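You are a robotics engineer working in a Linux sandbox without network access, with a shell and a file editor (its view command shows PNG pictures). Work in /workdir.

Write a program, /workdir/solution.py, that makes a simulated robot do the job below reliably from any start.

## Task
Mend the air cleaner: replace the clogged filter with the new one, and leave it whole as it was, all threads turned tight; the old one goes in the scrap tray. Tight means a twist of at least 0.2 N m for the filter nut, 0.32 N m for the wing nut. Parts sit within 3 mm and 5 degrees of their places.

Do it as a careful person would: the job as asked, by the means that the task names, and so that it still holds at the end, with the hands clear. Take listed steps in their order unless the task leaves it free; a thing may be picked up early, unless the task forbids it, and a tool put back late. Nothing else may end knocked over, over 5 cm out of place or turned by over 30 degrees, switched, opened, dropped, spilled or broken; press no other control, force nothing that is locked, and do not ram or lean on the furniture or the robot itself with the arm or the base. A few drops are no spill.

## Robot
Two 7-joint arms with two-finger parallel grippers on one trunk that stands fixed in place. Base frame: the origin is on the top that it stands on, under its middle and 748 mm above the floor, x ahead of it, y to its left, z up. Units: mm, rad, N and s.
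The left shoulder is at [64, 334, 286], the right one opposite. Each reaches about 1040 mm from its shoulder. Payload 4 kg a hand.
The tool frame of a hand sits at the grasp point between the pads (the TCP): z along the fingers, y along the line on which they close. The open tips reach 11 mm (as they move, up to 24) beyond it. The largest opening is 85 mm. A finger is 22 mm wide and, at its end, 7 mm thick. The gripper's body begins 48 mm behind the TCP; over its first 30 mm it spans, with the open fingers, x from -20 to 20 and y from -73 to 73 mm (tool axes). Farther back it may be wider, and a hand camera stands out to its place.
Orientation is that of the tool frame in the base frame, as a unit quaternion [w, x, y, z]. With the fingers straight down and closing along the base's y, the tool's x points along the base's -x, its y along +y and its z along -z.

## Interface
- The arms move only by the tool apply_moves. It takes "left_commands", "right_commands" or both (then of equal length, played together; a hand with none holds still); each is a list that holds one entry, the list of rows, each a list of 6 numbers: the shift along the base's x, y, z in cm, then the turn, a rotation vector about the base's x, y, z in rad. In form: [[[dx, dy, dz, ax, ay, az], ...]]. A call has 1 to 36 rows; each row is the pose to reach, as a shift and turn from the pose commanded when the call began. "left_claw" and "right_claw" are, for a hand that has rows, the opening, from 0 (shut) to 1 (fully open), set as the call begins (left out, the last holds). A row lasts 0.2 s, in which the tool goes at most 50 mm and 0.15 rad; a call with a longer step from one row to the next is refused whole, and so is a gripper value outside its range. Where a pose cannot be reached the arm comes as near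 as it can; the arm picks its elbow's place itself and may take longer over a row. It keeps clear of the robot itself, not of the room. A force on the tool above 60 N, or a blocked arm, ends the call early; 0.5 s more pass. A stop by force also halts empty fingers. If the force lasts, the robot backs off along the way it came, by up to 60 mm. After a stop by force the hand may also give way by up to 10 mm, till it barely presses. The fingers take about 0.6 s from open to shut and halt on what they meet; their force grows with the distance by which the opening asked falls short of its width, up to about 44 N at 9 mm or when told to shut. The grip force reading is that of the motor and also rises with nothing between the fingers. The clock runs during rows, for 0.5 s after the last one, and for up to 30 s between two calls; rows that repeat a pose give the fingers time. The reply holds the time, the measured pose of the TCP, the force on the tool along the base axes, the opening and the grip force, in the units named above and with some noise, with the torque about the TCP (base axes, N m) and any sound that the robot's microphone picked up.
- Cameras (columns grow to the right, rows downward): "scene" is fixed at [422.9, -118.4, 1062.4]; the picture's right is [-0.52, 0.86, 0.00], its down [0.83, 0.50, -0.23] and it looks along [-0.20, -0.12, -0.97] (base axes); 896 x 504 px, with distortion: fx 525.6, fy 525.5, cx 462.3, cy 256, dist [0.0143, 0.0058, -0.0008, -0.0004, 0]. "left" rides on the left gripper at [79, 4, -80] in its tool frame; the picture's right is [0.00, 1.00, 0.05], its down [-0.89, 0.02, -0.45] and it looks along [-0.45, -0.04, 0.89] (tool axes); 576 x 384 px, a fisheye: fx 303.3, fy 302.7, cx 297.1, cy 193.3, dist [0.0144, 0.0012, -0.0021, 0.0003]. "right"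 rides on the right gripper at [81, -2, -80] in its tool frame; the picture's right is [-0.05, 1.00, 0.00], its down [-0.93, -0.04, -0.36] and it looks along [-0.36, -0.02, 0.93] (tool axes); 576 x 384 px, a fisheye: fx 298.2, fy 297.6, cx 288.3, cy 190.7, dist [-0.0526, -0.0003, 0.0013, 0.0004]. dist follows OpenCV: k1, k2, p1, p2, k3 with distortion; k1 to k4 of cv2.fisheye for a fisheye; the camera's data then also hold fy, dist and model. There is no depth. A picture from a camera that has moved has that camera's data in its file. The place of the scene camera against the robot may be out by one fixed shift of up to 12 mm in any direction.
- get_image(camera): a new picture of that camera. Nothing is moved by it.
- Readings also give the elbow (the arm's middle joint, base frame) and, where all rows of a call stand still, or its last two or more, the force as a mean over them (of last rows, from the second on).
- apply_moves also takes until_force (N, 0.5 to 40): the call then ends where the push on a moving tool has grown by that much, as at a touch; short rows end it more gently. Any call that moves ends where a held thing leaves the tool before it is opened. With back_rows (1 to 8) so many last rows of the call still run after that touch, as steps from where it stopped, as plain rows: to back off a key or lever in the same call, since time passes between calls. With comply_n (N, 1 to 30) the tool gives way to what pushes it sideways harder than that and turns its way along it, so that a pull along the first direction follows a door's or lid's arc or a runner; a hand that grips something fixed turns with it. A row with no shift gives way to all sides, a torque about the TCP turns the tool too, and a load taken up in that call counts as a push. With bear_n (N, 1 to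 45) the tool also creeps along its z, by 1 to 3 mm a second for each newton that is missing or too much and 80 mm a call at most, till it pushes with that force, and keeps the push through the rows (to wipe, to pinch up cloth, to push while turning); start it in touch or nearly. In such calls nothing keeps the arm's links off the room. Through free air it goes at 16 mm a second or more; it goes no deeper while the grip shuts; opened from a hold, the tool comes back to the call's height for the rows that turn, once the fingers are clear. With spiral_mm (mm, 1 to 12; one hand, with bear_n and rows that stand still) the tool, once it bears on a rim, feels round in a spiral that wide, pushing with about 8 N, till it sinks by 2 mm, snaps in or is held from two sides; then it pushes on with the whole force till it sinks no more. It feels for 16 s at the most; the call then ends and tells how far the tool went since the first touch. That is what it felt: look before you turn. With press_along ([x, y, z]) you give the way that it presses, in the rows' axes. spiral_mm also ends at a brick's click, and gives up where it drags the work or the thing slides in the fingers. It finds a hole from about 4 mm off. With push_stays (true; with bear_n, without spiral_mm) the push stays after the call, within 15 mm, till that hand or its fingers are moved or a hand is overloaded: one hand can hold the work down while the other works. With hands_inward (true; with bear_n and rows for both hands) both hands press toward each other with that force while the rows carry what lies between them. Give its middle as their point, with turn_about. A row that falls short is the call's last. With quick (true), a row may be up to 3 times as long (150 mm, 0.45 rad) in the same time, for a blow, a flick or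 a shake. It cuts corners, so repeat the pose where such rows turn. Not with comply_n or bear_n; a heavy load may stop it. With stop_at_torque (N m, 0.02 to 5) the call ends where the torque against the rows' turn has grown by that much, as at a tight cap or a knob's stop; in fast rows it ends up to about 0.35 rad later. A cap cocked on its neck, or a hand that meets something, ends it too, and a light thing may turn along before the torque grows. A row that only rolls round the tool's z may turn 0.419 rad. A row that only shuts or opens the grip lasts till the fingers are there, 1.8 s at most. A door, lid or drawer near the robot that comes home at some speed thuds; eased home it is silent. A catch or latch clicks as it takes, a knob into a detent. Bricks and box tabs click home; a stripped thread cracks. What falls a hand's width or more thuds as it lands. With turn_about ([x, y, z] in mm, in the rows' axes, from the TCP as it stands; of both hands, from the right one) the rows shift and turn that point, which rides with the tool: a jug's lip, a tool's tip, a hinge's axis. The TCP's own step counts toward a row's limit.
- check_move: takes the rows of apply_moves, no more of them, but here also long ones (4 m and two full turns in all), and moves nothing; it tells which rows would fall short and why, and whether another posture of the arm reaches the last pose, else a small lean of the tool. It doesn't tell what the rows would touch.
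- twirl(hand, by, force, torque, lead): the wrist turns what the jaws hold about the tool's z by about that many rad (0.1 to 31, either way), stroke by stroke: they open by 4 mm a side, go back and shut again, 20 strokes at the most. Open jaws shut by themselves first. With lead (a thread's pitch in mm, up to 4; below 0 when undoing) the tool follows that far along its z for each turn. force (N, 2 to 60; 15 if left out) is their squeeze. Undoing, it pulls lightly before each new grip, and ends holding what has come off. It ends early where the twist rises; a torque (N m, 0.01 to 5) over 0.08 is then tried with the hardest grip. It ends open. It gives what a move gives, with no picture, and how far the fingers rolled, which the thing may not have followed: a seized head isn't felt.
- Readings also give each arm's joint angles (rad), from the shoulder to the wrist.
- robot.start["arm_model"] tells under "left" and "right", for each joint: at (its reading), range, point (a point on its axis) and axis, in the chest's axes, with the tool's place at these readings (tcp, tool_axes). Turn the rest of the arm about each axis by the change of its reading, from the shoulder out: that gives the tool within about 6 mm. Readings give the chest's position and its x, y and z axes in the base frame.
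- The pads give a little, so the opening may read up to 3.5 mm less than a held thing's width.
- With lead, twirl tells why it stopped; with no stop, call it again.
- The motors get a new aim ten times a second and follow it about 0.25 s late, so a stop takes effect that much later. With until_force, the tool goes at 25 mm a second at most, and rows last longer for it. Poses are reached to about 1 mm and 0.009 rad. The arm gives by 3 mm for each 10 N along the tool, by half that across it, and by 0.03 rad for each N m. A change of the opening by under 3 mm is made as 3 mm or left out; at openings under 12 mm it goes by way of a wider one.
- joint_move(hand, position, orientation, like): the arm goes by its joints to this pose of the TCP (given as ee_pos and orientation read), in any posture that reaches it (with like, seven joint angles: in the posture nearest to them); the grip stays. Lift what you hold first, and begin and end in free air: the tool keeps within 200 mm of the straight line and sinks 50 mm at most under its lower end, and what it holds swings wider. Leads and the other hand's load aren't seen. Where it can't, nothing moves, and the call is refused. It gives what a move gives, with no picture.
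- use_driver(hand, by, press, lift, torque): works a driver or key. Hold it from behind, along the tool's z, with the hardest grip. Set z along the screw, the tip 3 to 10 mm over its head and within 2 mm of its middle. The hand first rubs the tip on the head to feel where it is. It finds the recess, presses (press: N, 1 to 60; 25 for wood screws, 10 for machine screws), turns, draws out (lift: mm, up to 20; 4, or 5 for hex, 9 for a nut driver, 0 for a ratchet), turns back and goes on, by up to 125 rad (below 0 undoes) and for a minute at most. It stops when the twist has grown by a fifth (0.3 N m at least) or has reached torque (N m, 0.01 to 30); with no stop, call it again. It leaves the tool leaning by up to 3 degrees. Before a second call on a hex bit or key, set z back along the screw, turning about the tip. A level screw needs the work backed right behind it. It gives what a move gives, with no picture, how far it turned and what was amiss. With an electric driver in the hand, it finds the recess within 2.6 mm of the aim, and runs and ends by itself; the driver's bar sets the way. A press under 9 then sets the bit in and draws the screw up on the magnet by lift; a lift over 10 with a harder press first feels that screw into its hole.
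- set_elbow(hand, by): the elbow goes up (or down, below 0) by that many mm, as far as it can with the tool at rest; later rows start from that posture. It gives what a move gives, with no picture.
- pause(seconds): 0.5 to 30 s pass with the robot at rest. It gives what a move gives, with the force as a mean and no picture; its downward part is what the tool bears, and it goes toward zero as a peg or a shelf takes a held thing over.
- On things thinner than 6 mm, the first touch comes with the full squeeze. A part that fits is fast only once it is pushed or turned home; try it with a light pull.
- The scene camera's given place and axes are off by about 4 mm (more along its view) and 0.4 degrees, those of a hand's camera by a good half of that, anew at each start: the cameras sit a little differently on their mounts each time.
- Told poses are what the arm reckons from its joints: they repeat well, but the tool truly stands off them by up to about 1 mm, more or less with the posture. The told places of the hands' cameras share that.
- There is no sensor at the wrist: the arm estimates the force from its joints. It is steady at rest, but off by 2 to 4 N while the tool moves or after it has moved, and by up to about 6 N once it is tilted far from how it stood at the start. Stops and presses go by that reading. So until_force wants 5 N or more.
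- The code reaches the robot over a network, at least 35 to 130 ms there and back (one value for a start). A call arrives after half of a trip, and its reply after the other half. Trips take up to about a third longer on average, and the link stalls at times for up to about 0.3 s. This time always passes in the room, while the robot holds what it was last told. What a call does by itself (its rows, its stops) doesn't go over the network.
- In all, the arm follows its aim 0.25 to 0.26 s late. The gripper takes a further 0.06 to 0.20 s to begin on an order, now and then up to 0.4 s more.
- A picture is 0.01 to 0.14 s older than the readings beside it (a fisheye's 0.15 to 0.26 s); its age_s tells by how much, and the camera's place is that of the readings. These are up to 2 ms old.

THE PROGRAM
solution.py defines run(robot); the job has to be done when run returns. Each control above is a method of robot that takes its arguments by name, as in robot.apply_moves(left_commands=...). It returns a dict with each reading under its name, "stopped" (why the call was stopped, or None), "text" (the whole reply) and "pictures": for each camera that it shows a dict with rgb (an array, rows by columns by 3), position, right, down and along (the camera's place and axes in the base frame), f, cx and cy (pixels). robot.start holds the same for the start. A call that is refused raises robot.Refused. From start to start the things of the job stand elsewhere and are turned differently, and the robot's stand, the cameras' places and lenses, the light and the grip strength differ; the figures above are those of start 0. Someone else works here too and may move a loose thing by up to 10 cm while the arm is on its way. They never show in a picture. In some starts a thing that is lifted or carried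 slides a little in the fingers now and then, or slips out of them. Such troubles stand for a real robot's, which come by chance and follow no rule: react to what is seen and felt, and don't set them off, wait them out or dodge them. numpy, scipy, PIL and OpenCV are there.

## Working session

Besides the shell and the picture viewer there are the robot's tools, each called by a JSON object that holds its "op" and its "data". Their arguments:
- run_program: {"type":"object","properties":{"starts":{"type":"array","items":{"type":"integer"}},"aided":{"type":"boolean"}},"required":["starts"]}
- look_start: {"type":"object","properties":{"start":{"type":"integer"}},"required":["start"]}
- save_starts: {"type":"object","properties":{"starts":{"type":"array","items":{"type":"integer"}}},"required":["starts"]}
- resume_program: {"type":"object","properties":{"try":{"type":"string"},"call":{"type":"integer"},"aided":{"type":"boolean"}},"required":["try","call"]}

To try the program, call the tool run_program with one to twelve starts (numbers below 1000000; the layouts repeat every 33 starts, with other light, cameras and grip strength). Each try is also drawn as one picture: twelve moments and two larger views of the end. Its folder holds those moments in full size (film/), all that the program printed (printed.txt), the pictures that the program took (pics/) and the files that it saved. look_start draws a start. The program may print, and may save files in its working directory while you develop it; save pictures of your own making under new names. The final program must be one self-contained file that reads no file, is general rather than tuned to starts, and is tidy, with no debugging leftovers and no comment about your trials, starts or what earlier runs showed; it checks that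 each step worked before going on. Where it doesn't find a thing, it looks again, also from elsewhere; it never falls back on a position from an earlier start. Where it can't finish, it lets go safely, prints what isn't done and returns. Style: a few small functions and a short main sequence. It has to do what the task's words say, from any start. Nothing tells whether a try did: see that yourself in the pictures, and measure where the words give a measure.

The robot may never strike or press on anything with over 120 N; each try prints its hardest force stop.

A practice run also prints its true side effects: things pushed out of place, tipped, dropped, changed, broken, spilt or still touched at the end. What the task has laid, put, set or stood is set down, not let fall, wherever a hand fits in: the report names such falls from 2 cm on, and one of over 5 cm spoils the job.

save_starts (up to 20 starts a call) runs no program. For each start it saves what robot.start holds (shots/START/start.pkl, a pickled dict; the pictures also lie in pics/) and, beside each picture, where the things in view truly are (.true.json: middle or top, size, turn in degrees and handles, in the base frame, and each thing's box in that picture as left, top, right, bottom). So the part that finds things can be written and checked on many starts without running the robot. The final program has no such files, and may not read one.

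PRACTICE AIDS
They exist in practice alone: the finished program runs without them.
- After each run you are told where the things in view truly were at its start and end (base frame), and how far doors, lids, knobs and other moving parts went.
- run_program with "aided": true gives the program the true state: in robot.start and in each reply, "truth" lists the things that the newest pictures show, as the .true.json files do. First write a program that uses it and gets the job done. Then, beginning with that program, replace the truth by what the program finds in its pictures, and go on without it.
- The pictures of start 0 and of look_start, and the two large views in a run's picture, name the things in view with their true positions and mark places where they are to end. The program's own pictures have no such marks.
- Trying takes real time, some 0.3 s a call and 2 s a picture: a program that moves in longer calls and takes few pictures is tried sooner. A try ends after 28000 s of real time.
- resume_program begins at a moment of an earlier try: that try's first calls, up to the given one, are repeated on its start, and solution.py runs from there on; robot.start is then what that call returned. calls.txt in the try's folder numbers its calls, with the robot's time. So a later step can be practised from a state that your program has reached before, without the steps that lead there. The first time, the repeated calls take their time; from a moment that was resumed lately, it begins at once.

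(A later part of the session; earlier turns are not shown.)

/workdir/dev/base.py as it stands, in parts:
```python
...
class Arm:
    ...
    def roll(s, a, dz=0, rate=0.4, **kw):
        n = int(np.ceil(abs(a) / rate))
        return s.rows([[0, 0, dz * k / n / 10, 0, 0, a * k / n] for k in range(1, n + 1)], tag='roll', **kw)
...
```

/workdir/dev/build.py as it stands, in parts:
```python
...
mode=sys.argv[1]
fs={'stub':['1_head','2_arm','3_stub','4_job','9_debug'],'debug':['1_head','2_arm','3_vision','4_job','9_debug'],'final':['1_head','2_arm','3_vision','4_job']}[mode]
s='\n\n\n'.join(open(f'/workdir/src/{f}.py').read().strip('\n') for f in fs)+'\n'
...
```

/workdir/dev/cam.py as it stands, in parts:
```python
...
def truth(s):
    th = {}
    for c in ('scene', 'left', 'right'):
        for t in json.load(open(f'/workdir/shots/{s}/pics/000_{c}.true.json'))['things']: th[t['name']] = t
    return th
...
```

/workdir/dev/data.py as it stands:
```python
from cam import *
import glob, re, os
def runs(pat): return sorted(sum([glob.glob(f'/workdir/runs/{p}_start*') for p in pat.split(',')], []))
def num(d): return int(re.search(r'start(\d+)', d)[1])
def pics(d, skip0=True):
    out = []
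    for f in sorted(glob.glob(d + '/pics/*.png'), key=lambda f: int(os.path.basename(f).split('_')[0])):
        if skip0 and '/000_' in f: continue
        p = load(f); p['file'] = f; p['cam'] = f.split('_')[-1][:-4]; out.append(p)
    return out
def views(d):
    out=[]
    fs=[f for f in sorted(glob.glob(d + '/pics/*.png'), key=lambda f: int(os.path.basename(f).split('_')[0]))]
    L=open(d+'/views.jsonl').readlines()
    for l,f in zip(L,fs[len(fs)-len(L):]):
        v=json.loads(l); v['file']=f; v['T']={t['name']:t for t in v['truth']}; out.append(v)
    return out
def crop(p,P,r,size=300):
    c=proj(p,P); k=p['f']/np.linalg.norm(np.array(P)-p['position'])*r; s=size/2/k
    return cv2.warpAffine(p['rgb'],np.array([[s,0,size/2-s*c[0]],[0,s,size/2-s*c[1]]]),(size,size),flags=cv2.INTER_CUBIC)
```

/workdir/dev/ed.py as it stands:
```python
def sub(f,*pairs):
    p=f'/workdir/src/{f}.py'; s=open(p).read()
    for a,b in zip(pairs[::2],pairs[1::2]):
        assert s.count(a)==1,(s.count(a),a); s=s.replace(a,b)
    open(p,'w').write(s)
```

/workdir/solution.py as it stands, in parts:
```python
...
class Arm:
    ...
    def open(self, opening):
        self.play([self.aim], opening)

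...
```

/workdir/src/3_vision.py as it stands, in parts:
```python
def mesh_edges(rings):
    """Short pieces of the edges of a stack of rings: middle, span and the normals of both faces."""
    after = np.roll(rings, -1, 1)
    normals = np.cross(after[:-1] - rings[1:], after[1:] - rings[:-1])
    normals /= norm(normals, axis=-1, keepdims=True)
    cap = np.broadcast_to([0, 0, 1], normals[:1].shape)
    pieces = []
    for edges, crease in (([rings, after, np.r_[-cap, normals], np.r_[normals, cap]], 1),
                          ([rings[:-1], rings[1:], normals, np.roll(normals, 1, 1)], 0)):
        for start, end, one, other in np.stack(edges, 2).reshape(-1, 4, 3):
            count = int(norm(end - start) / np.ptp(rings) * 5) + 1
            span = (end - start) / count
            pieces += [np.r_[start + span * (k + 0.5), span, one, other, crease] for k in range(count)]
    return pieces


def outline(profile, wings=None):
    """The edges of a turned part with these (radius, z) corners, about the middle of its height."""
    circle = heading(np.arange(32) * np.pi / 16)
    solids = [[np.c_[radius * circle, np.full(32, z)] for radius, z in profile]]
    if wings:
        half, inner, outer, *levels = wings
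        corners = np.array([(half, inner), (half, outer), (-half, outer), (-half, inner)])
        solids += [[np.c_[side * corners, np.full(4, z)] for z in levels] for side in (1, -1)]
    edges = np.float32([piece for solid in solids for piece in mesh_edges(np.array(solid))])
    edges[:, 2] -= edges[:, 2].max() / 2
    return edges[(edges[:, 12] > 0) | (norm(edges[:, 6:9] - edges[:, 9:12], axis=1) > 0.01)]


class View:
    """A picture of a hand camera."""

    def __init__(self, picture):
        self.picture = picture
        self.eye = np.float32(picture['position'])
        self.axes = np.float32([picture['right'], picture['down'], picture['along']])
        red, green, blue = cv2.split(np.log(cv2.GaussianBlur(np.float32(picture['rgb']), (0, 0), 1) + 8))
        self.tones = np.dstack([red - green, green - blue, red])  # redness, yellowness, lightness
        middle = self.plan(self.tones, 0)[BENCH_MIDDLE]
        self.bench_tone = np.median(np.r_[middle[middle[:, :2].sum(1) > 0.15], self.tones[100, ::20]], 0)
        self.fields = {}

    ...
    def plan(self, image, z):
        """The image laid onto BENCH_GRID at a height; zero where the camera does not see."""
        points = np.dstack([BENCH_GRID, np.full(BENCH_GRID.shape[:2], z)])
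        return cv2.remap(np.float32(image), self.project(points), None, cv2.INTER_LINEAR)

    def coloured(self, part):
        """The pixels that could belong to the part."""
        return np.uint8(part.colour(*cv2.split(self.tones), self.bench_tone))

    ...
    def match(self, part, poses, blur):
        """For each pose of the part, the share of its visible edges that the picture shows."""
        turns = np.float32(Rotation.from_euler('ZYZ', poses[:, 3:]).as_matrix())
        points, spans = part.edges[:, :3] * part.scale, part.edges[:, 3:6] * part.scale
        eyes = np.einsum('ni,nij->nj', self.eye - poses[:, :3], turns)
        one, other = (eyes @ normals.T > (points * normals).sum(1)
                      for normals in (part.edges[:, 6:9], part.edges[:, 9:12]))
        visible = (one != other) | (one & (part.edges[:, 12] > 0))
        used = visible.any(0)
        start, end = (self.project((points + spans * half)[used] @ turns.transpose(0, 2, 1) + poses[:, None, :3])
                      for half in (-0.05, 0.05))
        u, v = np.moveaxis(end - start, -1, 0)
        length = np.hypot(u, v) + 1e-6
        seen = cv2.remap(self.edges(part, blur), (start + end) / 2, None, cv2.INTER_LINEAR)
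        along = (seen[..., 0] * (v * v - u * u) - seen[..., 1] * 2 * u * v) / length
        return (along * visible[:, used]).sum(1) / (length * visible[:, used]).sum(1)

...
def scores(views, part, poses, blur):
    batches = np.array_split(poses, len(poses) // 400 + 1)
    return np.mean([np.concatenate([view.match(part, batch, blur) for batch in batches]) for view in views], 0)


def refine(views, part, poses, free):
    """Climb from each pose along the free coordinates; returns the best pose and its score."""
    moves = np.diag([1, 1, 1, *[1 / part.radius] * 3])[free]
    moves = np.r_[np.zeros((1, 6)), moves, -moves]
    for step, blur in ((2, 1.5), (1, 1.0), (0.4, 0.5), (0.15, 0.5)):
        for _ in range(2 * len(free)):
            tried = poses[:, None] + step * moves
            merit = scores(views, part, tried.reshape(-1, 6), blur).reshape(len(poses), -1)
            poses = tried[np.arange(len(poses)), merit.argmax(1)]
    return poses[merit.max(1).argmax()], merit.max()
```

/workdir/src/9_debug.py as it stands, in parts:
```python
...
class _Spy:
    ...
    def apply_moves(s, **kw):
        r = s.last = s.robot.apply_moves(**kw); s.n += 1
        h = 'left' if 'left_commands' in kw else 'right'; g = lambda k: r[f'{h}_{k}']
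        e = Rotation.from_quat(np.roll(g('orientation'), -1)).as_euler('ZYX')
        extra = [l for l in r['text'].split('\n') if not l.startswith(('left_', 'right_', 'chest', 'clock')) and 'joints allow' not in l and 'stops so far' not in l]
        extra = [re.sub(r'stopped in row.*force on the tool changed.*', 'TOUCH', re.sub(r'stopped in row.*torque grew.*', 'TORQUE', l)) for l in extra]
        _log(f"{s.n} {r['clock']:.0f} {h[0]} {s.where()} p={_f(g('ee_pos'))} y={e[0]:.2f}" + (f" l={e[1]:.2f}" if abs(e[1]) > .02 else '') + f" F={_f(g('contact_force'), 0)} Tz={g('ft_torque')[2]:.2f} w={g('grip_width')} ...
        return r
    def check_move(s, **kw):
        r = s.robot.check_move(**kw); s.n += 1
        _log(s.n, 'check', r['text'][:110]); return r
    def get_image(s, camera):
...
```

```bash
cd /workdir/src; mkdir -p old; cp *.py old/; rm 3_stub.py; cat > 1_head.py <<'E'
"""Replace the air cleaner's clogged filter.

Units are mm, rad, N and N m. The pose of a hand is [x, y, z, yaw, lean]: the yaw is the heading of
the tool's x, the lean a turn about the line on which the fingers close. The pose of a part is
[x, y, z, yaw, tilt, roll]: its middle, the heading and angle of its tilt, and a turn about its axis.
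"""
import re
from collections import namedtuple

import cv2
import numpy as np
from numpy.linalg import norm
from scipy import ndimage
from scipy.spatial.transform import Rotation

TRIES = 6
PITCH = 1.0
STUD_HEIGHT = 151.5
TOOL_LENGTH = 309.5
SHOULDER_HEIGHT = 286.0
TIP_REACH = 24.0                # of the shut fingers, beyond the TCP
TURN_OVER = (0.6, -0.92)        # leans at which a fallen part is taken and set down again
TWISTS = np.linspace(-1.8, 1.8, 19)
LOOKOUTS = np.array([(x, y) for x in (200, 340) for y in (-620, -380, -130, 130, 380, 620)])

CELL = 5
BENCH_GRID = np.dstack(np.mgrid[-200:600:CELL, -850:850:CELL]).astype(float)
BENCH_MIDDLE = (abs(BENCH_GRID - [140, 0]) < [150, 500]).all(-1)

# The robot's trunk as upright cylinders (x, y, radius, top); the open hand with its camera as
# discs in the tool frame (x, y, z, radius).
TRUNK = [(0, 0, 55, 130), (55, 0, 35, 130), (-25, 0, 35, 600)]
HAND = np.array([(0, side * y, z, radius) for side in (1, -1)
                 for y, z, radius in ((35, 18, 12), (45, 10, 12), (54, -15, 20))]
                + [(70, 0, -55, 35), (0, 0, -75, 48), (0, 0, -150, 48), (0, 0, -230, 48), (0, 0, -310, 55)])

# Outlines (radius, z) at nominal size, from the lower hole round the outside to the upper one.
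COVER = [(38, 0), (41, 0), (41, 62.8), (23.5, 75), (22.4, 94), (4, 94)]
FILTER = [(13, 0), (28, 0), (28, 5), (28, 55), (28, 60), (4.6, 60)]
NUT = [(4.6, 0), (7.5, 0), (7.5, 3.5), (13.1, 3.5), (13.1, 16), (4.6, 16)]
HUB = [(4.8, 0), (8.8, 0), (8.8, 16.4), (3.5, 16.4)]
WINGS = (3.1, 9, 21.8, 3.5, 20)  # half thickness, inner and outer radius, bottom, top

# A way to hold a part: how good it is, the hand's pose, the width gripped, the lean to set it down at.
Hold = namedtuple('Hold', 'merit arm pose width end_lean')


class Trouble(Exception):
    """A step did not work."""


def wrap(angle, period=2 * np.pi):
    return (angle + period / 2) % period - period / 2


def heading(angle):
    return np.stack([np.cos(angle), np.sin(angle)], -1)


def attitude(yaw, lean):
    return Rotation.from_euler('ZYX', [yaw, lean, np.pi])


def at_height(pose, z):
    return np.r_[pose[:2], z, pose[3:]]


def drawn_back(pose, distance):
    return np.r_[pose[:3] - attitude(*pose[3:]).apply([0, 0, distance]), pose[3:]]


def spaced(path, step, rate=0.14):
    """Poses along a path after its first, at most a step and a turn of rate apart."""
    ways = np.diff(path, axis=0)
    clock = np.r_[0, np.cumsum(np.maximum(norm(ways[:, :3], axis=1) / step, norm(ways[:, 3:], axis=1) / rate))]
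    ticks = np.linspace(0, clock[-1], int(clock[-1]) + 2)[1:]
    return list(np.transpose([np.interp(ticks, clock, column) for column in np.transpose(path)]))
E
cat > 2_arm.py <<'E'
class Arm:
    """One arm. It keeps track of the commanded pose, to which all rows are relative."""

    def __init__(self, robot, side):
        self.robot, self.side, self.reply = robot, side, robot.start
        self.foot = np.array(robot.start['arm_model'][side]['point'][0][:2])
        self.outward = np.sign(self.foot[1])
        self.camera_error = np.zeros(3)  # tool frame
        self.load = None                 # the part in the fingers
        self.cargo = None                # points of that part, tool frame
        self.hold = None
        self.parked = False
        self.sync()

    def read(self, name):
        return np.array(self.reply[f'{self.side}_{name}'])

    def bearing(self, xy):
        return np.arctan2(xy[1] - self.foot[1], xy[0] - self.foot[0])

    @property
    def turn(self):
        return Rotation.from_quat(np.roll(self.read('orientation'), -1))

    @property
    def pose(self):
        """The measured pose; the wrist joint tells which full turn the yaw is in."""
        point = self.read('ee_pos')
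        yaw, lean, _ = self.turn.as_euler('ZYX')
        rough = self.bearing(point) - self.outward * self.read('joint angles')[6]
        return np.r_[point, rough + wrap(yaw - rough), lean]

    def sync(self):
        self.aim, self.aim_turn = self.pose, self.turn

    def reaches(self, pose):
        return 255 < norm(drawn_back(pose, TOOL_LENGTH)[:3] - [*self.foot, SHOULDER_HEIGHT]) < 710

    def rows(self, poses):
        rows = []
        for pose in poses:
            turn = (attitude(*pose[3:]) * self.aim_turn.inv()).as_rotvec()
            if abs(turn[2] - (pose[3] - self.aim[3])) > np.pi:
                turn *= 1 - 2 * np.pi / norm(turn)
            rows.append(np.r_[(pose[:3] - self.aim[:3]) / 10, turn].tolist())
        return {f'{self.side}_commands': [rows]}

    def count_reachable(self, poses):
        """How many of the poses the arm can go through, one after the other."""
        short = re.search(r'row (\d+)', self.robot.check_move(**self.rows(poses))['text'])
        return int(short[1]) - 1 if short else len(poses)

    def play(self, poses, opening=None, **options):
        """Go through the poses. True if a touch or a twist that was asked for ended the move."""
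        if len(poses) > 36:
            return self.play(poses[:36], opening, **options) or self.play(poses[36:], **options)
        if opening is not None:
            options[f'{self.side}_claw'] = opening / 85
            self.load = None
        width = self.read('grip_width')
        self.reply = self.robot.apply_moves(**self.rows(poses), **options)
        self.aim, self.aim_turn = np.array(poses[-1]), attitude(*poses[-1][3:])
        stop = self.reply['stopped'] or ('out of reach' if 'out of reach' in self.reply['text'] else '')
        if "row's line" in stop:
            self.aim[2] = self.pose[2]
        elif stop or 'bear_n' in options:
            self.sync()
        if self.load and ('left the tool' in stop or self.read('grip_width') < width - 10):
            lost, self.load = self.load, None
            lost.pose[:2], lost.on_stud = self.aim[:2], False
            raise Trouble(f'the {lost.name} slipped out of the hand')
        if stop and 'asked' not in stop and 'spiral_mm' not in options:
            raise Trouble(f'the {self.side} arm stopped: {stop}')
        return bool(stop)

    def line(self, pose, step=20, rate=0.14, wait=0, **options):
        return self.play([self.aim] * wait + spaced([self.aim, pose], step, rate), **options)

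    def to_height(self, z, **options):
        return self.line(at_height(self.aim, z), **options)

    def touch(self, z):
        """Feel the way to a height. True if something was met."""
        return self.to_height(z, step=4, until_force=7)

    def align(self, pose):
        """Come to rest in free air, then go to the pose with what error was left taken out."""
        self.play([self.aim])
        self.sync()
        self.line(pose)

    def routes(self, pose):
        """Paths round the arm's foot to a pose, turning the hand all along, first, last or midway."""
        polar = np.array([np.r_[norm(end[:2] - self.foot), self.bearing(end), end[2:]] for end in (self.aim, pose)])
        for move, turn in (((0, 1), (0, 1)), ((0.2, 1), (0, 0.2)), ((0, 0.8), (0.8, 1)), ((0, 1), (0.4, 0.6))):
            done = np.transpose([np.interp(np.linspace(0, 1, 31), span, (0, 1)) for span in [move] * 3 + [turn] * 2])
            path = polar[0] + done * (polar[1] - polar[0])
            path[:, :2] = self.foot + path[:, :1] * heading(path[:, 1])
            path[:, 0] = np.minimum(path[:, 0], max(self.aim[0], pose[0], self.foot[0] + 280))
            yield path

    def unwind(self):
        """If the shoulder has turned over backwards, bring it round again, high above the bench."""
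        joints = self.read('joint angles')
        if joints[1] < 0 and abs(joints[2]) > 1.6:
            self.to_height(max(self.aim[2], 340))
            yaw = 0.9 * np.sign(self.bearing(self.aim))
            self.reply = self.robot.joint_move(
                hand=self.side, position=np.r_[self.foot + 320 * heading(yaw), 380].tolist(),
                orientation=np.roll(attitude(yaw, 0).as_quat(), 1).tolist(),
                like=[float(-self.outward * yaw), 0.02, 0, 1.6, 0, 1.5, 0])
            self.sync()

    def grasp(self, part, width):
        self.play([self.aim], opening=0)
        if not -6 < self.read('grip_width') - width < 7:
            raise Trouble(f'the fingers did not get the {part.name}')
        self.load = part
        self.cargo = self.turn.inv().apply(part.points() - self.pose[:3])

    def release(self):
        """Open the fingers and draw the hand back."""
        self.play([self.aim], opening=opening_for(self.read('grip_width')))
        self.line(drawn_back(self.aim, 45))

    def look(self):
        picture = self.robot.get_image(camera=self.side)['pictures'][self.side]
        return View(picture, self.turn.apply(self.camera_error))


def opening_for(width):
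    return float(np.clip(width + 26, 56, 85))
E
python - <<'E'
import sys; sys.path.insert(0,'../dev')
from ed import sub
s=open('3_vision.py').read()
a=s.index('def mesh_edges'); b=s.index('class View')
s='''def mesh_edges(rings):
    """Short pieces of the edges of a stack of rings: middle, span, both faces' normals, weight, is-a-ring."""
    after = np.roll(rings, -1, 1)
    normals = np.cross(after[:-1] - rings[1:], after[1:] - rings[:-1])
    normals /= norm(normals, axis=-1, keepdims=True)
    cap = np.broadcast_to([0, 0, 1], normals[:1].shape)
    pieces = []
    for edges, is_ring in (([rings, after, np.r_[-cap, normals], np.r_[normals, cap]], True),
                           ([rings[:-1], rings[1:], normals, np.roll(normals, 1, 1)], False)):
        for start, end, one, other in np.stack(edges, 2).reshape(-1, 4, 3):
            count = int(norm(end - start) / np.ptp(rings) * 5) + 1
            span = (end - start) / count
            in_end_face = one[2] * other[2] > 0.99
            if is_ring or not in_end_face:
                pieces += [np.r_[start + span * (k + 0.5), span, one, other, 3 if in_end_face else 1, is_ring]
                           for k in range(count)]
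    return pieces


class Part:
    """A loose thing: its shape and colour, and where it was last known to be."""

    def __init__(self, name, colour, outline, seat=0, tight=0, wings=None):
        self.name, self.colour, self.tight, self.winged = name, colour, tight, bool(wings)
        solids = [[np.c_[radius * heading(np.arange(24) * np.pi / 12), np.full(24, z)] for radius, z in outline]]
        if wings:
            half, inner, outer, *levels = wings
            corners = np.array([(half, inner), (half, outer), (-half, outer), (-half, inner)])
            solids += [[np.c_[side * corners, np.full(4, z)] for z in levels] for side in (1, -1)]
        self.edges = np.float32([piece for solid in solids for piece in mesh_edges(np.array(solid))])
        self.nominal = np.array([*self.edges[:, 1:3].max(0), 2 * outline[-2][0], seat])
        self.edges[:, 2] -= self.nominal[1] / 2
        self.pose = np.zeros(6)
        self.on_stud = False
        self.resize(1.0)

    def resize(self, scale):
        """Set the measures; the waist is the width gripped, the seat the foot's height on the stud."""
        self.scale = scale
        self.radius, self.height, self.waist, self.seat = self.nominal * scale
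        self.grip = max(self.height + 4, TIP_REACH + 2)  # height of the TCP over the foot

    @property
    def upright(self):
        return abs(self.pose[4]) < 0.3

    def points(self):
        return self.pose[:3] + Rotation.from_euler('ZYZ', self.pose[3:]).apply(self.edges[:, :3] * self.scale)

    def cylinder(self):
        points = self.points()
        return *self.pose[:2], norm(points[:, :2] - self.pose[:2], axis=1).max(), points[:, 2].max()

    def rests(self):
        """Upright, upside down and on its side: for each, the rows (height of the middle, yaw, tilt, roll)."""
        yaws = np.arange(24) * np.pi / 12
        ends = [[(self.height / 2, yaw, tilt, 0) for yaw in yaws[:12 if self.winged else 1]] for tilt in (0, np.pi)]
        if self.winged:
            return ends + [[(self.waist / 2, yaw, np.pi / 2, roll) for yaw in yaws for roll in (-0.27, 0.27)]]
        return ends + [[(self.radius, yaw, np.pi / 2, 0) for yaw in yaws]]


def is_red(red, yellow, light, bench):
    return (red > 0.5) & (yellow < red - 0.1)


def is_orange(red, yellow, light, bench):
    return (red > bench[0] + 0.13) & (yellow > 0) | is_brass(red, yellow, light, bench)


def is_brass(red, yellow, light, bench):
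    return (yellow > bench[1] + 0.1) & (yellow > red - 0.05)


def is_dark(red, yellow, light, bench):
    return (light < bench[2] - 0.35) & (red < 0.3) & (yellow < 0.3)


def is_dull(red, yellow, light, bench):
    return (light < bench[2] + 0.1) & (abs(red - 0.2) < 0.3)


def is_blue(red, yellow, light, bench):
    return (red < -0.12) & (red + yellow < -0.45)


'''+s[b:]
open('3_vision.py','w').write(s)
sub('3_vision',"""    def __init__(self, picture):
        self.picture = picture
        self.eye = np.float32(picture['position'])""","""    def __init__(self, picture, error):
        self.picture = picture
        self.eye = np.float32(picture['position'] - error)""",
"""        visible = (one != other) | (one & (part.edges[:, 12] > 0))
        used = visible.any(0)""","""        weights = ((one != other) | (one & (part.edges[:, 13] > 0))) * part.edges[:, 12]
        used = weights.any(0)""",
"return (along * visible[:, used]).sum(1) / (length * visible[:, used]).sum(1)","return (along * weights[:, used]).sum(1) / (length * weights[:, used]).sum(1)",
"""    batches = np.array_split(poses, len(poses) // 400 + 1)
    return np.mean([np.concatenate([view.match(part, batch, blur) for batch in batches]) for view in views], 0)
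""","""    \"\"\"How well each pose of the part agrees with the two views that show it best.\"\"\"
    batches = np.array_split(poses, len(poses) // 400 + 1)
    each = [np.concatenate([view.match(part, batch, blur) for batch in batches]) for view in views]
    return np.sort(each, axis=0)[-2:].mean(0)
""","""    \"\"\"Climb from each pose along the free coordinates; returns the best pose and its score.\"\"\"
""","""    \"\"\"Climb from the likeliest poses along the free coordinates; returns the best score and pose.\"\"\"
    poses = poses[np.argsort(-scores(views, part, poses, 2))[:12]]
""","((2, 1.5), (1, 1.0),","((2, 2), (1, 1),","    return poses[merit.max(1).argmax()], merit.max()\n",'''    return merit.max(), poses[merit.max(1).argmax()]


def fit(views, part, region, floor, rests):
    """The best score and pose of the part resting on the floor (a height for each cell) in a region."""
    size = int(2 * part.radius / CELL)
    hints = [ndimage.uniform_filter(view.plan(view.coloured(part), floor + part.height / 2), size) for view in views]
    cells = region & (np.sort(hints, axis=0)[-2:].min(0) > 0.08)
    places = np.c_[BENCH_GRID[cells], floor[cells], np.zeros((cells.sum(), 3))]
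    best = 0, part.pose
    for rest in rests if cells.any() else []:
        poses = (places[:, None] + np.pad(rest, ((0, 0), (2, 0)))).reshape(-1, 6)
        score, pose = refine(views, part, poses, [0, 1, 3] if len(rest) > 1 else [0, 1])
        if score > best[0] + 0.02:
            best = score, pose
    return best


def find_tray(views, tray, bench):
    """The tray is the largest patch of blue. True if it was seen."""
    blue = np.sort([view.plan(view.coloured(tray), bench + 25) for view in views], axis=0)[-2:].min(0) > 0.5
    patches = ndimage.label(ndimage.binary_closing(blue, iterations=2))[0]
    counts = np.bincount(patches.ravel(), minlength=2)[1:]
    if counts.max() * CELL ** 2 < 6000:
        return False
    tray.pose[:3] = *cv2.minAreaRect(np.float32(BENCH_GRID[patches == counts.argmax() + 1]))[0], bench + 18
    return True


def within(xy, distance):
    return norm(BENCH_GRID - xy[:2], axis=-1) < distance
''')
E
cd ../dev; cat > vt.py <<'E'
from data import *
import types,time,sys
for f in ('1_head','2_arm','3_vision'): exec(open(f'/workdir/src/{f}.py').read())
def parts():
    return {p.name:p for p in (Part('wing nut',is_dark,HUB,142,.32,WINGS),Part('filter cover',is_red,COVER,48),Part('filter nut',is_brass,NUT,108,.2),Part('clogged filter',is_dull,FILTER,48),Part('new filter',is_orange,FILTER,48),Part('scrap tray',is_blue,[(88,0),(88,36)]))}
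Z=np.zeros(3); ONE=np.ones(BENCH_GRID.shape[:2])
E
cat > t7.py <<'E'
from vt import *
PP=parts()
for d in runs(sys.argv[1]):
    T=truth(num(d)%33); W=[View(p,Z) for p in pics(d)[:5] if p['cam']!='scene'][:4]; t0=time.time()
    c=PP['filter cover']; res=[]; region=BENCH_GRID[...,0]>0
    for s in (1,0.94,1.07):
        c.resize(s); sc,po=fit(W,c,region,ONE*(c.seat-5),c.rests()[:1]); res.append((sc,s,po))
    sc,s,po=max(res,key=lambda r:r[0]); c.resize(s)
    sc2,_=fit(W,c,region&~within(po,60),ONE*(c.seat-5),c.rests()[:1])
    n=PP['new filter']; n.resize(s); ns,npo=fit(W,n,~within(po,60),ONE*-5,n.rests()[:1]); ns2,_=fit(W,n,~within(po,60)&~within(npo,50),ONE*-5,n.rests()[:1])
    ok=find_tray(W,PP['scrap tray'],-5)
    print(num(d),f'cover {sc:.2f}/{sc2:.2f} s={s}/{T["filter cover"]["size"][2]/94:.2f}',(po[:2]-T['filter cover']['centre'][:2]).round(),f'new {ns:.2f}/{ns2:.2f}',(npo[:2]-T['new filter']['centre'][:2]).round(),ok,(PP['scrap tray'].pose[:2]-T['scrap tray']['centre'][:2]).round() if 'scrap tray' in T else '',round(time.time()-t0))
E
python t7.py 011,012,013
```

```text
33 cover 0.52/0.14 s=1/1.03 [4. 7.] new 0.76/0.20 [-3.  1.] True  2
38 cover 0.58/0.20 s=1/1.00 [-2.  7.] new 0.74/0.31 [-3.  7.] True [-3.  6.] 2
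44 cover 0.58/0.14 s=1/1.01 [-1. -0.] new 0.72/0.31 [-5. -1.] True  2
49 cover 0.58/0.11 s=1.07/1.07 [1. 1.] new 0.78/0.21 [-0. -3.] True  2
55 cover 0.62/0.14 s=0.94/0.94 [-3.  2.] new 0.80/0.25 [-2.  4.] True [-2.  1.] 2
60 cover 0.55/0.17 s=1/0.97 [-9.  6.] new 0.82/0.18 [-4.  3.] True  2
66 cover 0.55/0.15 s=1/1.03 [-9. -4.] new 0.72/0.26 [4. 1.] True  2
67 cover 0.63/0.16 s=0.94/0.94 [ 1. -1.] new 0.84/0.31 [ 2. -2.] True [4. 1.] 2
68 cover 0.63/0.18 s=0.94/0.95 [-2.  1.] new 0.76/0.32 [1. 4.] True [-3. -0.] 2
69 cover 0.53/0.14 s=1.07/1.07 [-4. -2.] new 0.81/0.33 [5. 9.] True [-0.  5.] 2
70 cover 0.60/0.19 s=0.94/0.96 [-3.  0.] new 0.75/0.29 [-2.  2.] True  2
71 cover 0.57/0.16 s=1/1.00 [-3.  4.] new 0.80/0.28 [-1.  6.] True [-2.  2.] 2
75 cover 0.57/0.18 s=0.94/0.94 [-1. -3.] new 0.70/0.32 [-1.  0.] True  1
78 cover 0.59/0.17 s=0.94/0.94 [0. 1.] new 0.87/0.32 [0. 3.] True  1
82 cover 0.52/0.19 s=1.07/1.07 [1. 6.] new 0.78/0.18 [1. 4.] True  1
84 cover 0.59/0.14 s=1/1.04 [4. 5.] new 0.76/0.22 [4. 5.] True  1
89 cover 0.49/0.12 s=1/1.02 [-3. -1.] new 0.76/0.25 [-4.  6.] True [-1. -3.] 2
93 cover 0.58/0.15 s=1/0.97 [-1.  5.] new 0.68/0.29 [-2.  4.] True  2
106 cover 0.63/0.14 s=0.94/0.97 [-2.  5.] new 0.80/0.27 [0. 6.] True [-1.  7.] 2
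112 cover 0.56/0.17 s=0.94/0.97 [2. 7.] new 0.77/0.27 [-1.  6.] True [3. 4.] 1
116 cover 0.57/0.11 s=1/0.97 [1. 7.] new 0.77/0.23 [-1.  4.] True  1
120 cover 0.62/0.15 s=0.94/0.95 [-0.  4.] new 0.81/0.26 [1. 1.] True [-0.  9.] 1
129 cover 0.54/0.14 s=0.94/0.98 [-1. 10.] new 0.81/0.23 [ 1. 10.] True  2
130 cover 0.62/0.19 s=1.07/1.09 [1. 6.] new 0.84/0.31 [1. 6.] True [1. 5.] 2
```

```bash
cd /workdir && ls -la . src src/old dev && cat src/1_head.py src/2_arm.py
```

```text
.:
total 44
drwxr-xr-x  8 agent agent  4096 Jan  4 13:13 .
drwxr-xr-x 22 root  root   4096 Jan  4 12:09 ..
drwxr-xr-x  2 agent agent  4096 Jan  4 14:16 dev
drwxr-xr-x  2 agent agent  4096 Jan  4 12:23 pics
drwxr-xr-x 38 agent agent  4096 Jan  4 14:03 runs
drwxr-xr-x 35 agent agent  4096 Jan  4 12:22 shots
-rw-r--r--  1 agent agent 10934 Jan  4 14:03 solution.py
drwxr-xr-x  3 agent agent  4096 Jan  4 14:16 src
drwxr-xr-x  3 agent agent  4096 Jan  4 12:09 start0

dev:
total 72
drwxr-xr-x 2 agent agent 4096 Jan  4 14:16 .
drwxr-xr-x 8 agent agent 4096 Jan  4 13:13 ..
-rw-r--r-- 1 agent agent 3572 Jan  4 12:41 base.py
-rw-r--r-- 1 agent agent  424 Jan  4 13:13 build.py
-rw-r--r-- 1 agent agent 2608 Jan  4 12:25 cam.py
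-rw-r--r-- 1 agent agent 1042 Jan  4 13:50 data.py
-rw-r--r-- 1 agent agent  197 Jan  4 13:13 ed.py
-rw-r--r-- 1 agent agent  404 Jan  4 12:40 last.py
-rw-r--r-- 1 agent agent 2785 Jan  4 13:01 motion1.py
-rw-r--r-- 1 agent agent 2358 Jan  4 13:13 plan.py
-rw-r--r-- 1 agent agent  796 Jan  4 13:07 t1.py
-rw-r--r-- 1 agent agent  719 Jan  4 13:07 t2.py
-rw-r--r-- 1 agent agent  651 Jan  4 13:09 t3.py
-rw-r--r-- 1 agent agent  962 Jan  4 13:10 t4.py
-rw-r--r-- 1 agent agent 1154 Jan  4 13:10 t5.py
-rw-r--r-- 1 agent agent 1685 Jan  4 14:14 t6.py
-rw-r--r-- 1 agent agent  992 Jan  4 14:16 t7.py
-rw-r--r-- 1 agent agent  461 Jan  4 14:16 vt.py

src:
total 56
drwxr-xr-x 3 agent agent  4096 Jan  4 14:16 .
drwxr-xr-x 8 agent agent  4096 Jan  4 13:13 ..
-rw-r--r-- 1 agent agent  3051 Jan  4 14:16 1_head.py
-rw-r--r-- 1 agent agent  6083 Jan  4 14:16 2_arm.py
-rw-r--r-- 1 agent agent 10375 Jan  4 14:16 3_vision.py
-rw-r--r-- 1 agent agent 15165 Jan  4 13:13 4_job.py
-rw-r--r-- 1 agent agent  3035 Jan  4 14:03 9_debug.py
drwxr-xr-x 2 agent agent  4096 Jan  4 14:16 old

src/old:
total 52
drwxr-xr-x 2 agent agent  4096 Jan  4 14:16 .
drwxr-xr-x 3 agent agent  4096 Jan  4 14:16 ..
-rw-r--r-- 1 agent agent  1803 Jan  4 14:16 1_head.py
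-rw-r--r-- 1 agent agent  4790 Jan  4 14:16 2_arm.py
-rw-r--r-- 1 agent agent  2087 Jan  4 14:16 3_stub.py
-rw-r--r-- 1 agent agent  6529 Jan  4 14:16 3_vision.py
-rw-r--r-- 1 agent agent 15165 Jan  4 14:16 4_job.py
-rw-r--r-- 1 agent agent  3035 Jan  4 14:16 9_debug.py
"""Replace the air cleaner's clogged filter.

Units are mm, rad, N and N m. The pose of a hand is [x, y, z, yaw, lean]: the yaw is the heading of
the tool's x, the lean a turn about the line on which the fingers close. The pose of a part is
[x, y, z, yaw, tilt, roll]: its middle, the heading and angle of its tilt, and a turn about its axis.
"""
import re
from collections import namedtuple

import cv2
import numpy as np
from numpy.linalg import norm
from scipy import ndimage
from scipy.spatial.transform import Rotation

TRIES = 6
PITCH = 1.0
STUD_HEIGHT = 151.5
TOOL_LENGTH = 309.5
SHOULDER_HEIGHT = 286.0
TIP_REACH = 24.0                # of the shut fingers, beyond the TCP
TURN_OVER = (0.6, -0.92)        # leans at which a fallen part is taken and set down again
TWISTS = np.linspace(-1.8, 1.8, 19)
LOOKOUTS = np.array([(x, y) for x in (200, 340) for y in (-620, -380, -130, 130, 380, 620)])

CELL = 5
BENCH_GRID = np.dstack(np.mgrid[-200:600:CELL, -850:850:CELL]).astype(float)
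BENCH_MIDDLE = (abs(BENCH_GRID - [140, 0]) < [150, 500]).all(-1)

# The robot's trunk as upright cylinders (x, y, radius, top); the open hand with its camera as
# discs in the tool frame (x, y, z, radius).
TRUNK = [(0, 0, 55, 130), (55, 0, 35, 130), (-25, 0, 35, 600)]
HAND = np.array([(0, side * y, z, radius) for side in (1, -1)
                 for y, z, radius in ((35, 18, 12), (45, 10, 12), (54, -15, 20))]
                + [(70, 0, -55, 35), (0, 0, -75, 48), (0, 0, -150, 48), (0, 0, -230, 48), (0, 0, -310, 55)])

# Outlines (radius, z) at nominal size, from the lower hole round the outside to the upper one.
COVER = [(38, 0), (41, 0), (41, 62.8), (23.5, 75), (22.4, 94), (4, 94)]
FILTER = [(13, 0), (28, 0), (28, 5), (28, 55), (28, 60), (4.6, 60)]
NUT = [(4.6, 0), (7.5, 0), (7.5, 3.5), (13.1, 3.5), (13.1, 16), (4.6, 16)]
HUB = [(4.8, 0), (8.8, 0), (8.8, 16.4), (3.5, 16.4)]
WINGS = (3.1, 9, 21.8, 3.5, 20)  # half thickness, inner and outer radius, bottom, top

# A way to hold a part: how good it is, the hand's pose, the width gripped, the lean to set it down at.
Hold = namedtuple('Hold', 'merit arm pose width end_lean')


class Trouble(Exception):
    """A step did not work."""


def wrap(angle, period=2 * np.pi):
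    return (angle + period / 2) % period - period / 2


def heading(angle):
    return np.stack([np.cos(angle), np.sin(angle)], -1)


def attitude(yaw, lean):
    return Rotation.from_euler('ZYX', [yaw, lean, np.pi])


def at_height(pose, z):
    return np.r_[pose[:2], z, pose[3:]]


def drawn_back(pose, distance):
    return np.r_[pose[:3] - attitude(*pose[3:]).apply([0, 0, distance]), pose[3:]]


def spaced(path, step, rate=0.14):
    """Poses along a path after its first, at most a step and a turn of rate apart."""
    ways = np.diff(path, axis=0)
    clock = np.r_[0, np.cumsum(np.maximum(norm(ways[:, :3], axis=1) / step, norm(ways[:, 3:], axis=1) / rate))]
    ticks = np.linspace(0, clock[-1], int(clock[-1]) + 2)[1:]
    return list(np.transpose([np.interp(ticks, clock, column) for column in np.transpose(path)]))
class Arm:
    """One arm. It keeps track of the commanded pose, to which all rows are relative."""

    def __init__(self, robot, side):
        self.robot, self.side, self.reply = robot, side, robot.start
        self.foot = np.array(robot.start['arm_model'][side]['point'][0][:2])
        self.outward = np.sign(self.foot[1])
        self.camera_error = np.zeros(3)  # tool frame
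        self.load = None                 # the part in the fingers
        self.cargo = None                # points of that part, tool frame
        self.hold = None
        self.parked = False
        self.sync()

    def read(self, name):
        return np.array(self.reply[f'{self.side}_{name}'])

    def bearing(self, xy):
        return np.arctan2(xy[1] - self.foot[1], xy[0] - self.foot[0])

    @property
    def turn(self):
        return Rotation.from_quat(np.roll(self.read('orientation'), -1))

    @property
    def pose(self):
        """The measured pose; the wrist joint tells which full turn the yaw is in."""
        point = self.read('ee_pos')
        yaw, lean, _ = self.turn.as_euler('ZYX')
        rough = self.bearing(point) - self.outward * self.read('joint angles')[6]
        return np.r_[point, rough + wrap(yaw - rough), lean]

    def sync(self):
        self.aim, self.aim_turn = self.pose, self.turn

    def reaches(self, pose):
        return 255 < norm(drawn_back(pose, TOOL_LENGTH)[:3] - [*self.foot, SHOULDER_HEIGHT]) < 710

    def rows(self, poses):
        rows = []
        for pose in poses:
            turn = (attitude(*pose[3:]) * self.aim_turn.inv()).as_rotvec()
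            if abs(turn[2] - (pose[3] - self.aim[3])) > np.pi:
                turn *= 1 - 2 * np.pi / norm(turn)
            rows.append(np.r_[(pose[:3] - self.aim[:3]) / 10, turn].tolist())
        return {f'{self.side}_commands': [rows]}

    def count_reachable(self, poses):
        """How many of the poses the arm can go through, one after the other."""
        short = re.search(r'row (\d+)', self.robot.check_move(**self.rows(poses))['text'])
        return int(short[1]) - 1 if short else len(poses)

    def play(self, poses, opening=None, **options):
        """Go through the poses. True if a touch or a twist that was asked for ended the move."""
        if len(poses) > 36:
            return self.play(poses[:36], opening, **options) or self.play(poses[36:], **options)
        if opening is not None:
            options[f'{self.side}_claw'] = opening / 85
            self.load = None
        width = self.read('grip_width')
        self.reply = self.robot.apply_moves(**self.rows(poses), **options)
        self.aim, self.aim_turn = np.array(poses[-1]), attitude(*poses[-1][3:])
        stop = self.reply['stopped'] or ('out of reach' if 'out of reach' in self.reply['text'] else '')
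        if "row's line" in stop:
            self.aim[2] = self.pose[2]
        elif stop or 'bear_n' in options:
            self.sync()
        if self.load and ('left the tool' in stop or self.read('grip_width') < width - 10):
            lost, self.load = self.load, None
            lost.pose[:2], lost.on_stud = self.aim[:2], False
            raise Trouble(f'the {lost.name} slipped out of the hand')
        if stop and 'asked' not in stop and 'spiral_mm' not in options:
            raise Trouble(f'the {self.side} arm stopped: {stop}')
        return bool(stop)

    def line(self, pose, step=20, rate=0.14, wait=0, **options):
        return self.play([self.aim] * wait + spaced([self.aim, pose], step, rate), **options)

    def to_height(self, z, **options):
        return self.line(at_height(self.aim, z), **options)

    def touch(self, z):
        """Feel the way to a height. True if something was met."""
        return self.to_height(z, step=4, until_force=7)

    def align(self, pose):
        """Come to rest in free air, then go to the pose with what error was left taken out."""
        self.play([self.aim])
        self.sync()
        self.line(pose)

    def routes(self, pose):
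        """Paths round the arm's foot to a pose, turning the hand all along, first, last or midway."""
        polar = np.array([np.r_[norm(end[:2] - self.foot), self.bearing(end), end[2:]] for end in (self.aim, pose)])
        for move, turn in (((0, 1), (0, 1)), ((0.2, 1), (0, 0.2)), ((0, 0.8), (0.8, 1)), ((0, 1), (0.4, 0.6))):
            done = np.transpose([np.interp(np.linspace(0, 1, 31), span, (0, 1)) for span in [move] * 3 + [turn] * 2])
            path = polar[0] + done * (polar[1] - polar[0])
            path[:, :2] = self.foot + path[:, :1] * heading(path[:, 1])
            path[:, 0] = np.minimum(path[:, 0], max(self.aim[0], pose[0], self.foot[0] + 280))
            yield path

    def unwind(self):
        """If the shoulder has turned over backwards, bring it round again, high above the bench."""
        joints = self.read('joint angles')
        if joints[1] < 0 and abs(joints[2]) > 1.6:
            self.to_height(max(self.aim[2], 340))
            yaw = 0.9 * np.sign(self.bearing(self.aim))
            self.reply = self.robot.joint_move(
                hand=self.side, position=np.r_[self.foot + 320 * heading(yaw), 380].tolist(),
                orientation=np.roll(attitude(yaw, 0).as_quat(), 1).tolist(),
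                like=[float(-self.outward * yaw), 0.02, 0, 1.6, 0, 1.5, 0])
            self.sync()

    def grasp(self, part, width):
        self.play([self.aim], opening=0)
        if not -6 < self.read('grip_width') - width < 7:
            raise Trouble(f'the fingers did not get the {part.name}')
        self.load = part
        self.cargo = self.turn.inv().apply(part.points() - self.pose[:3])

    def release(self):
        """Open the fingers and draw the hand back."""
        self.play([self.aim], opening=opening_for(self.read('grip_width')))
        self.line(drawn_back(self.aim, 45))

    def look(self):
        picture = self.robot.get_image(camera=self.side)['pictures'][self.side]
        return View(picture, self.turn.apply(self.camera_error))


def opening_for(width):
    return float(np.clip(width + 26, 56, 85))
```

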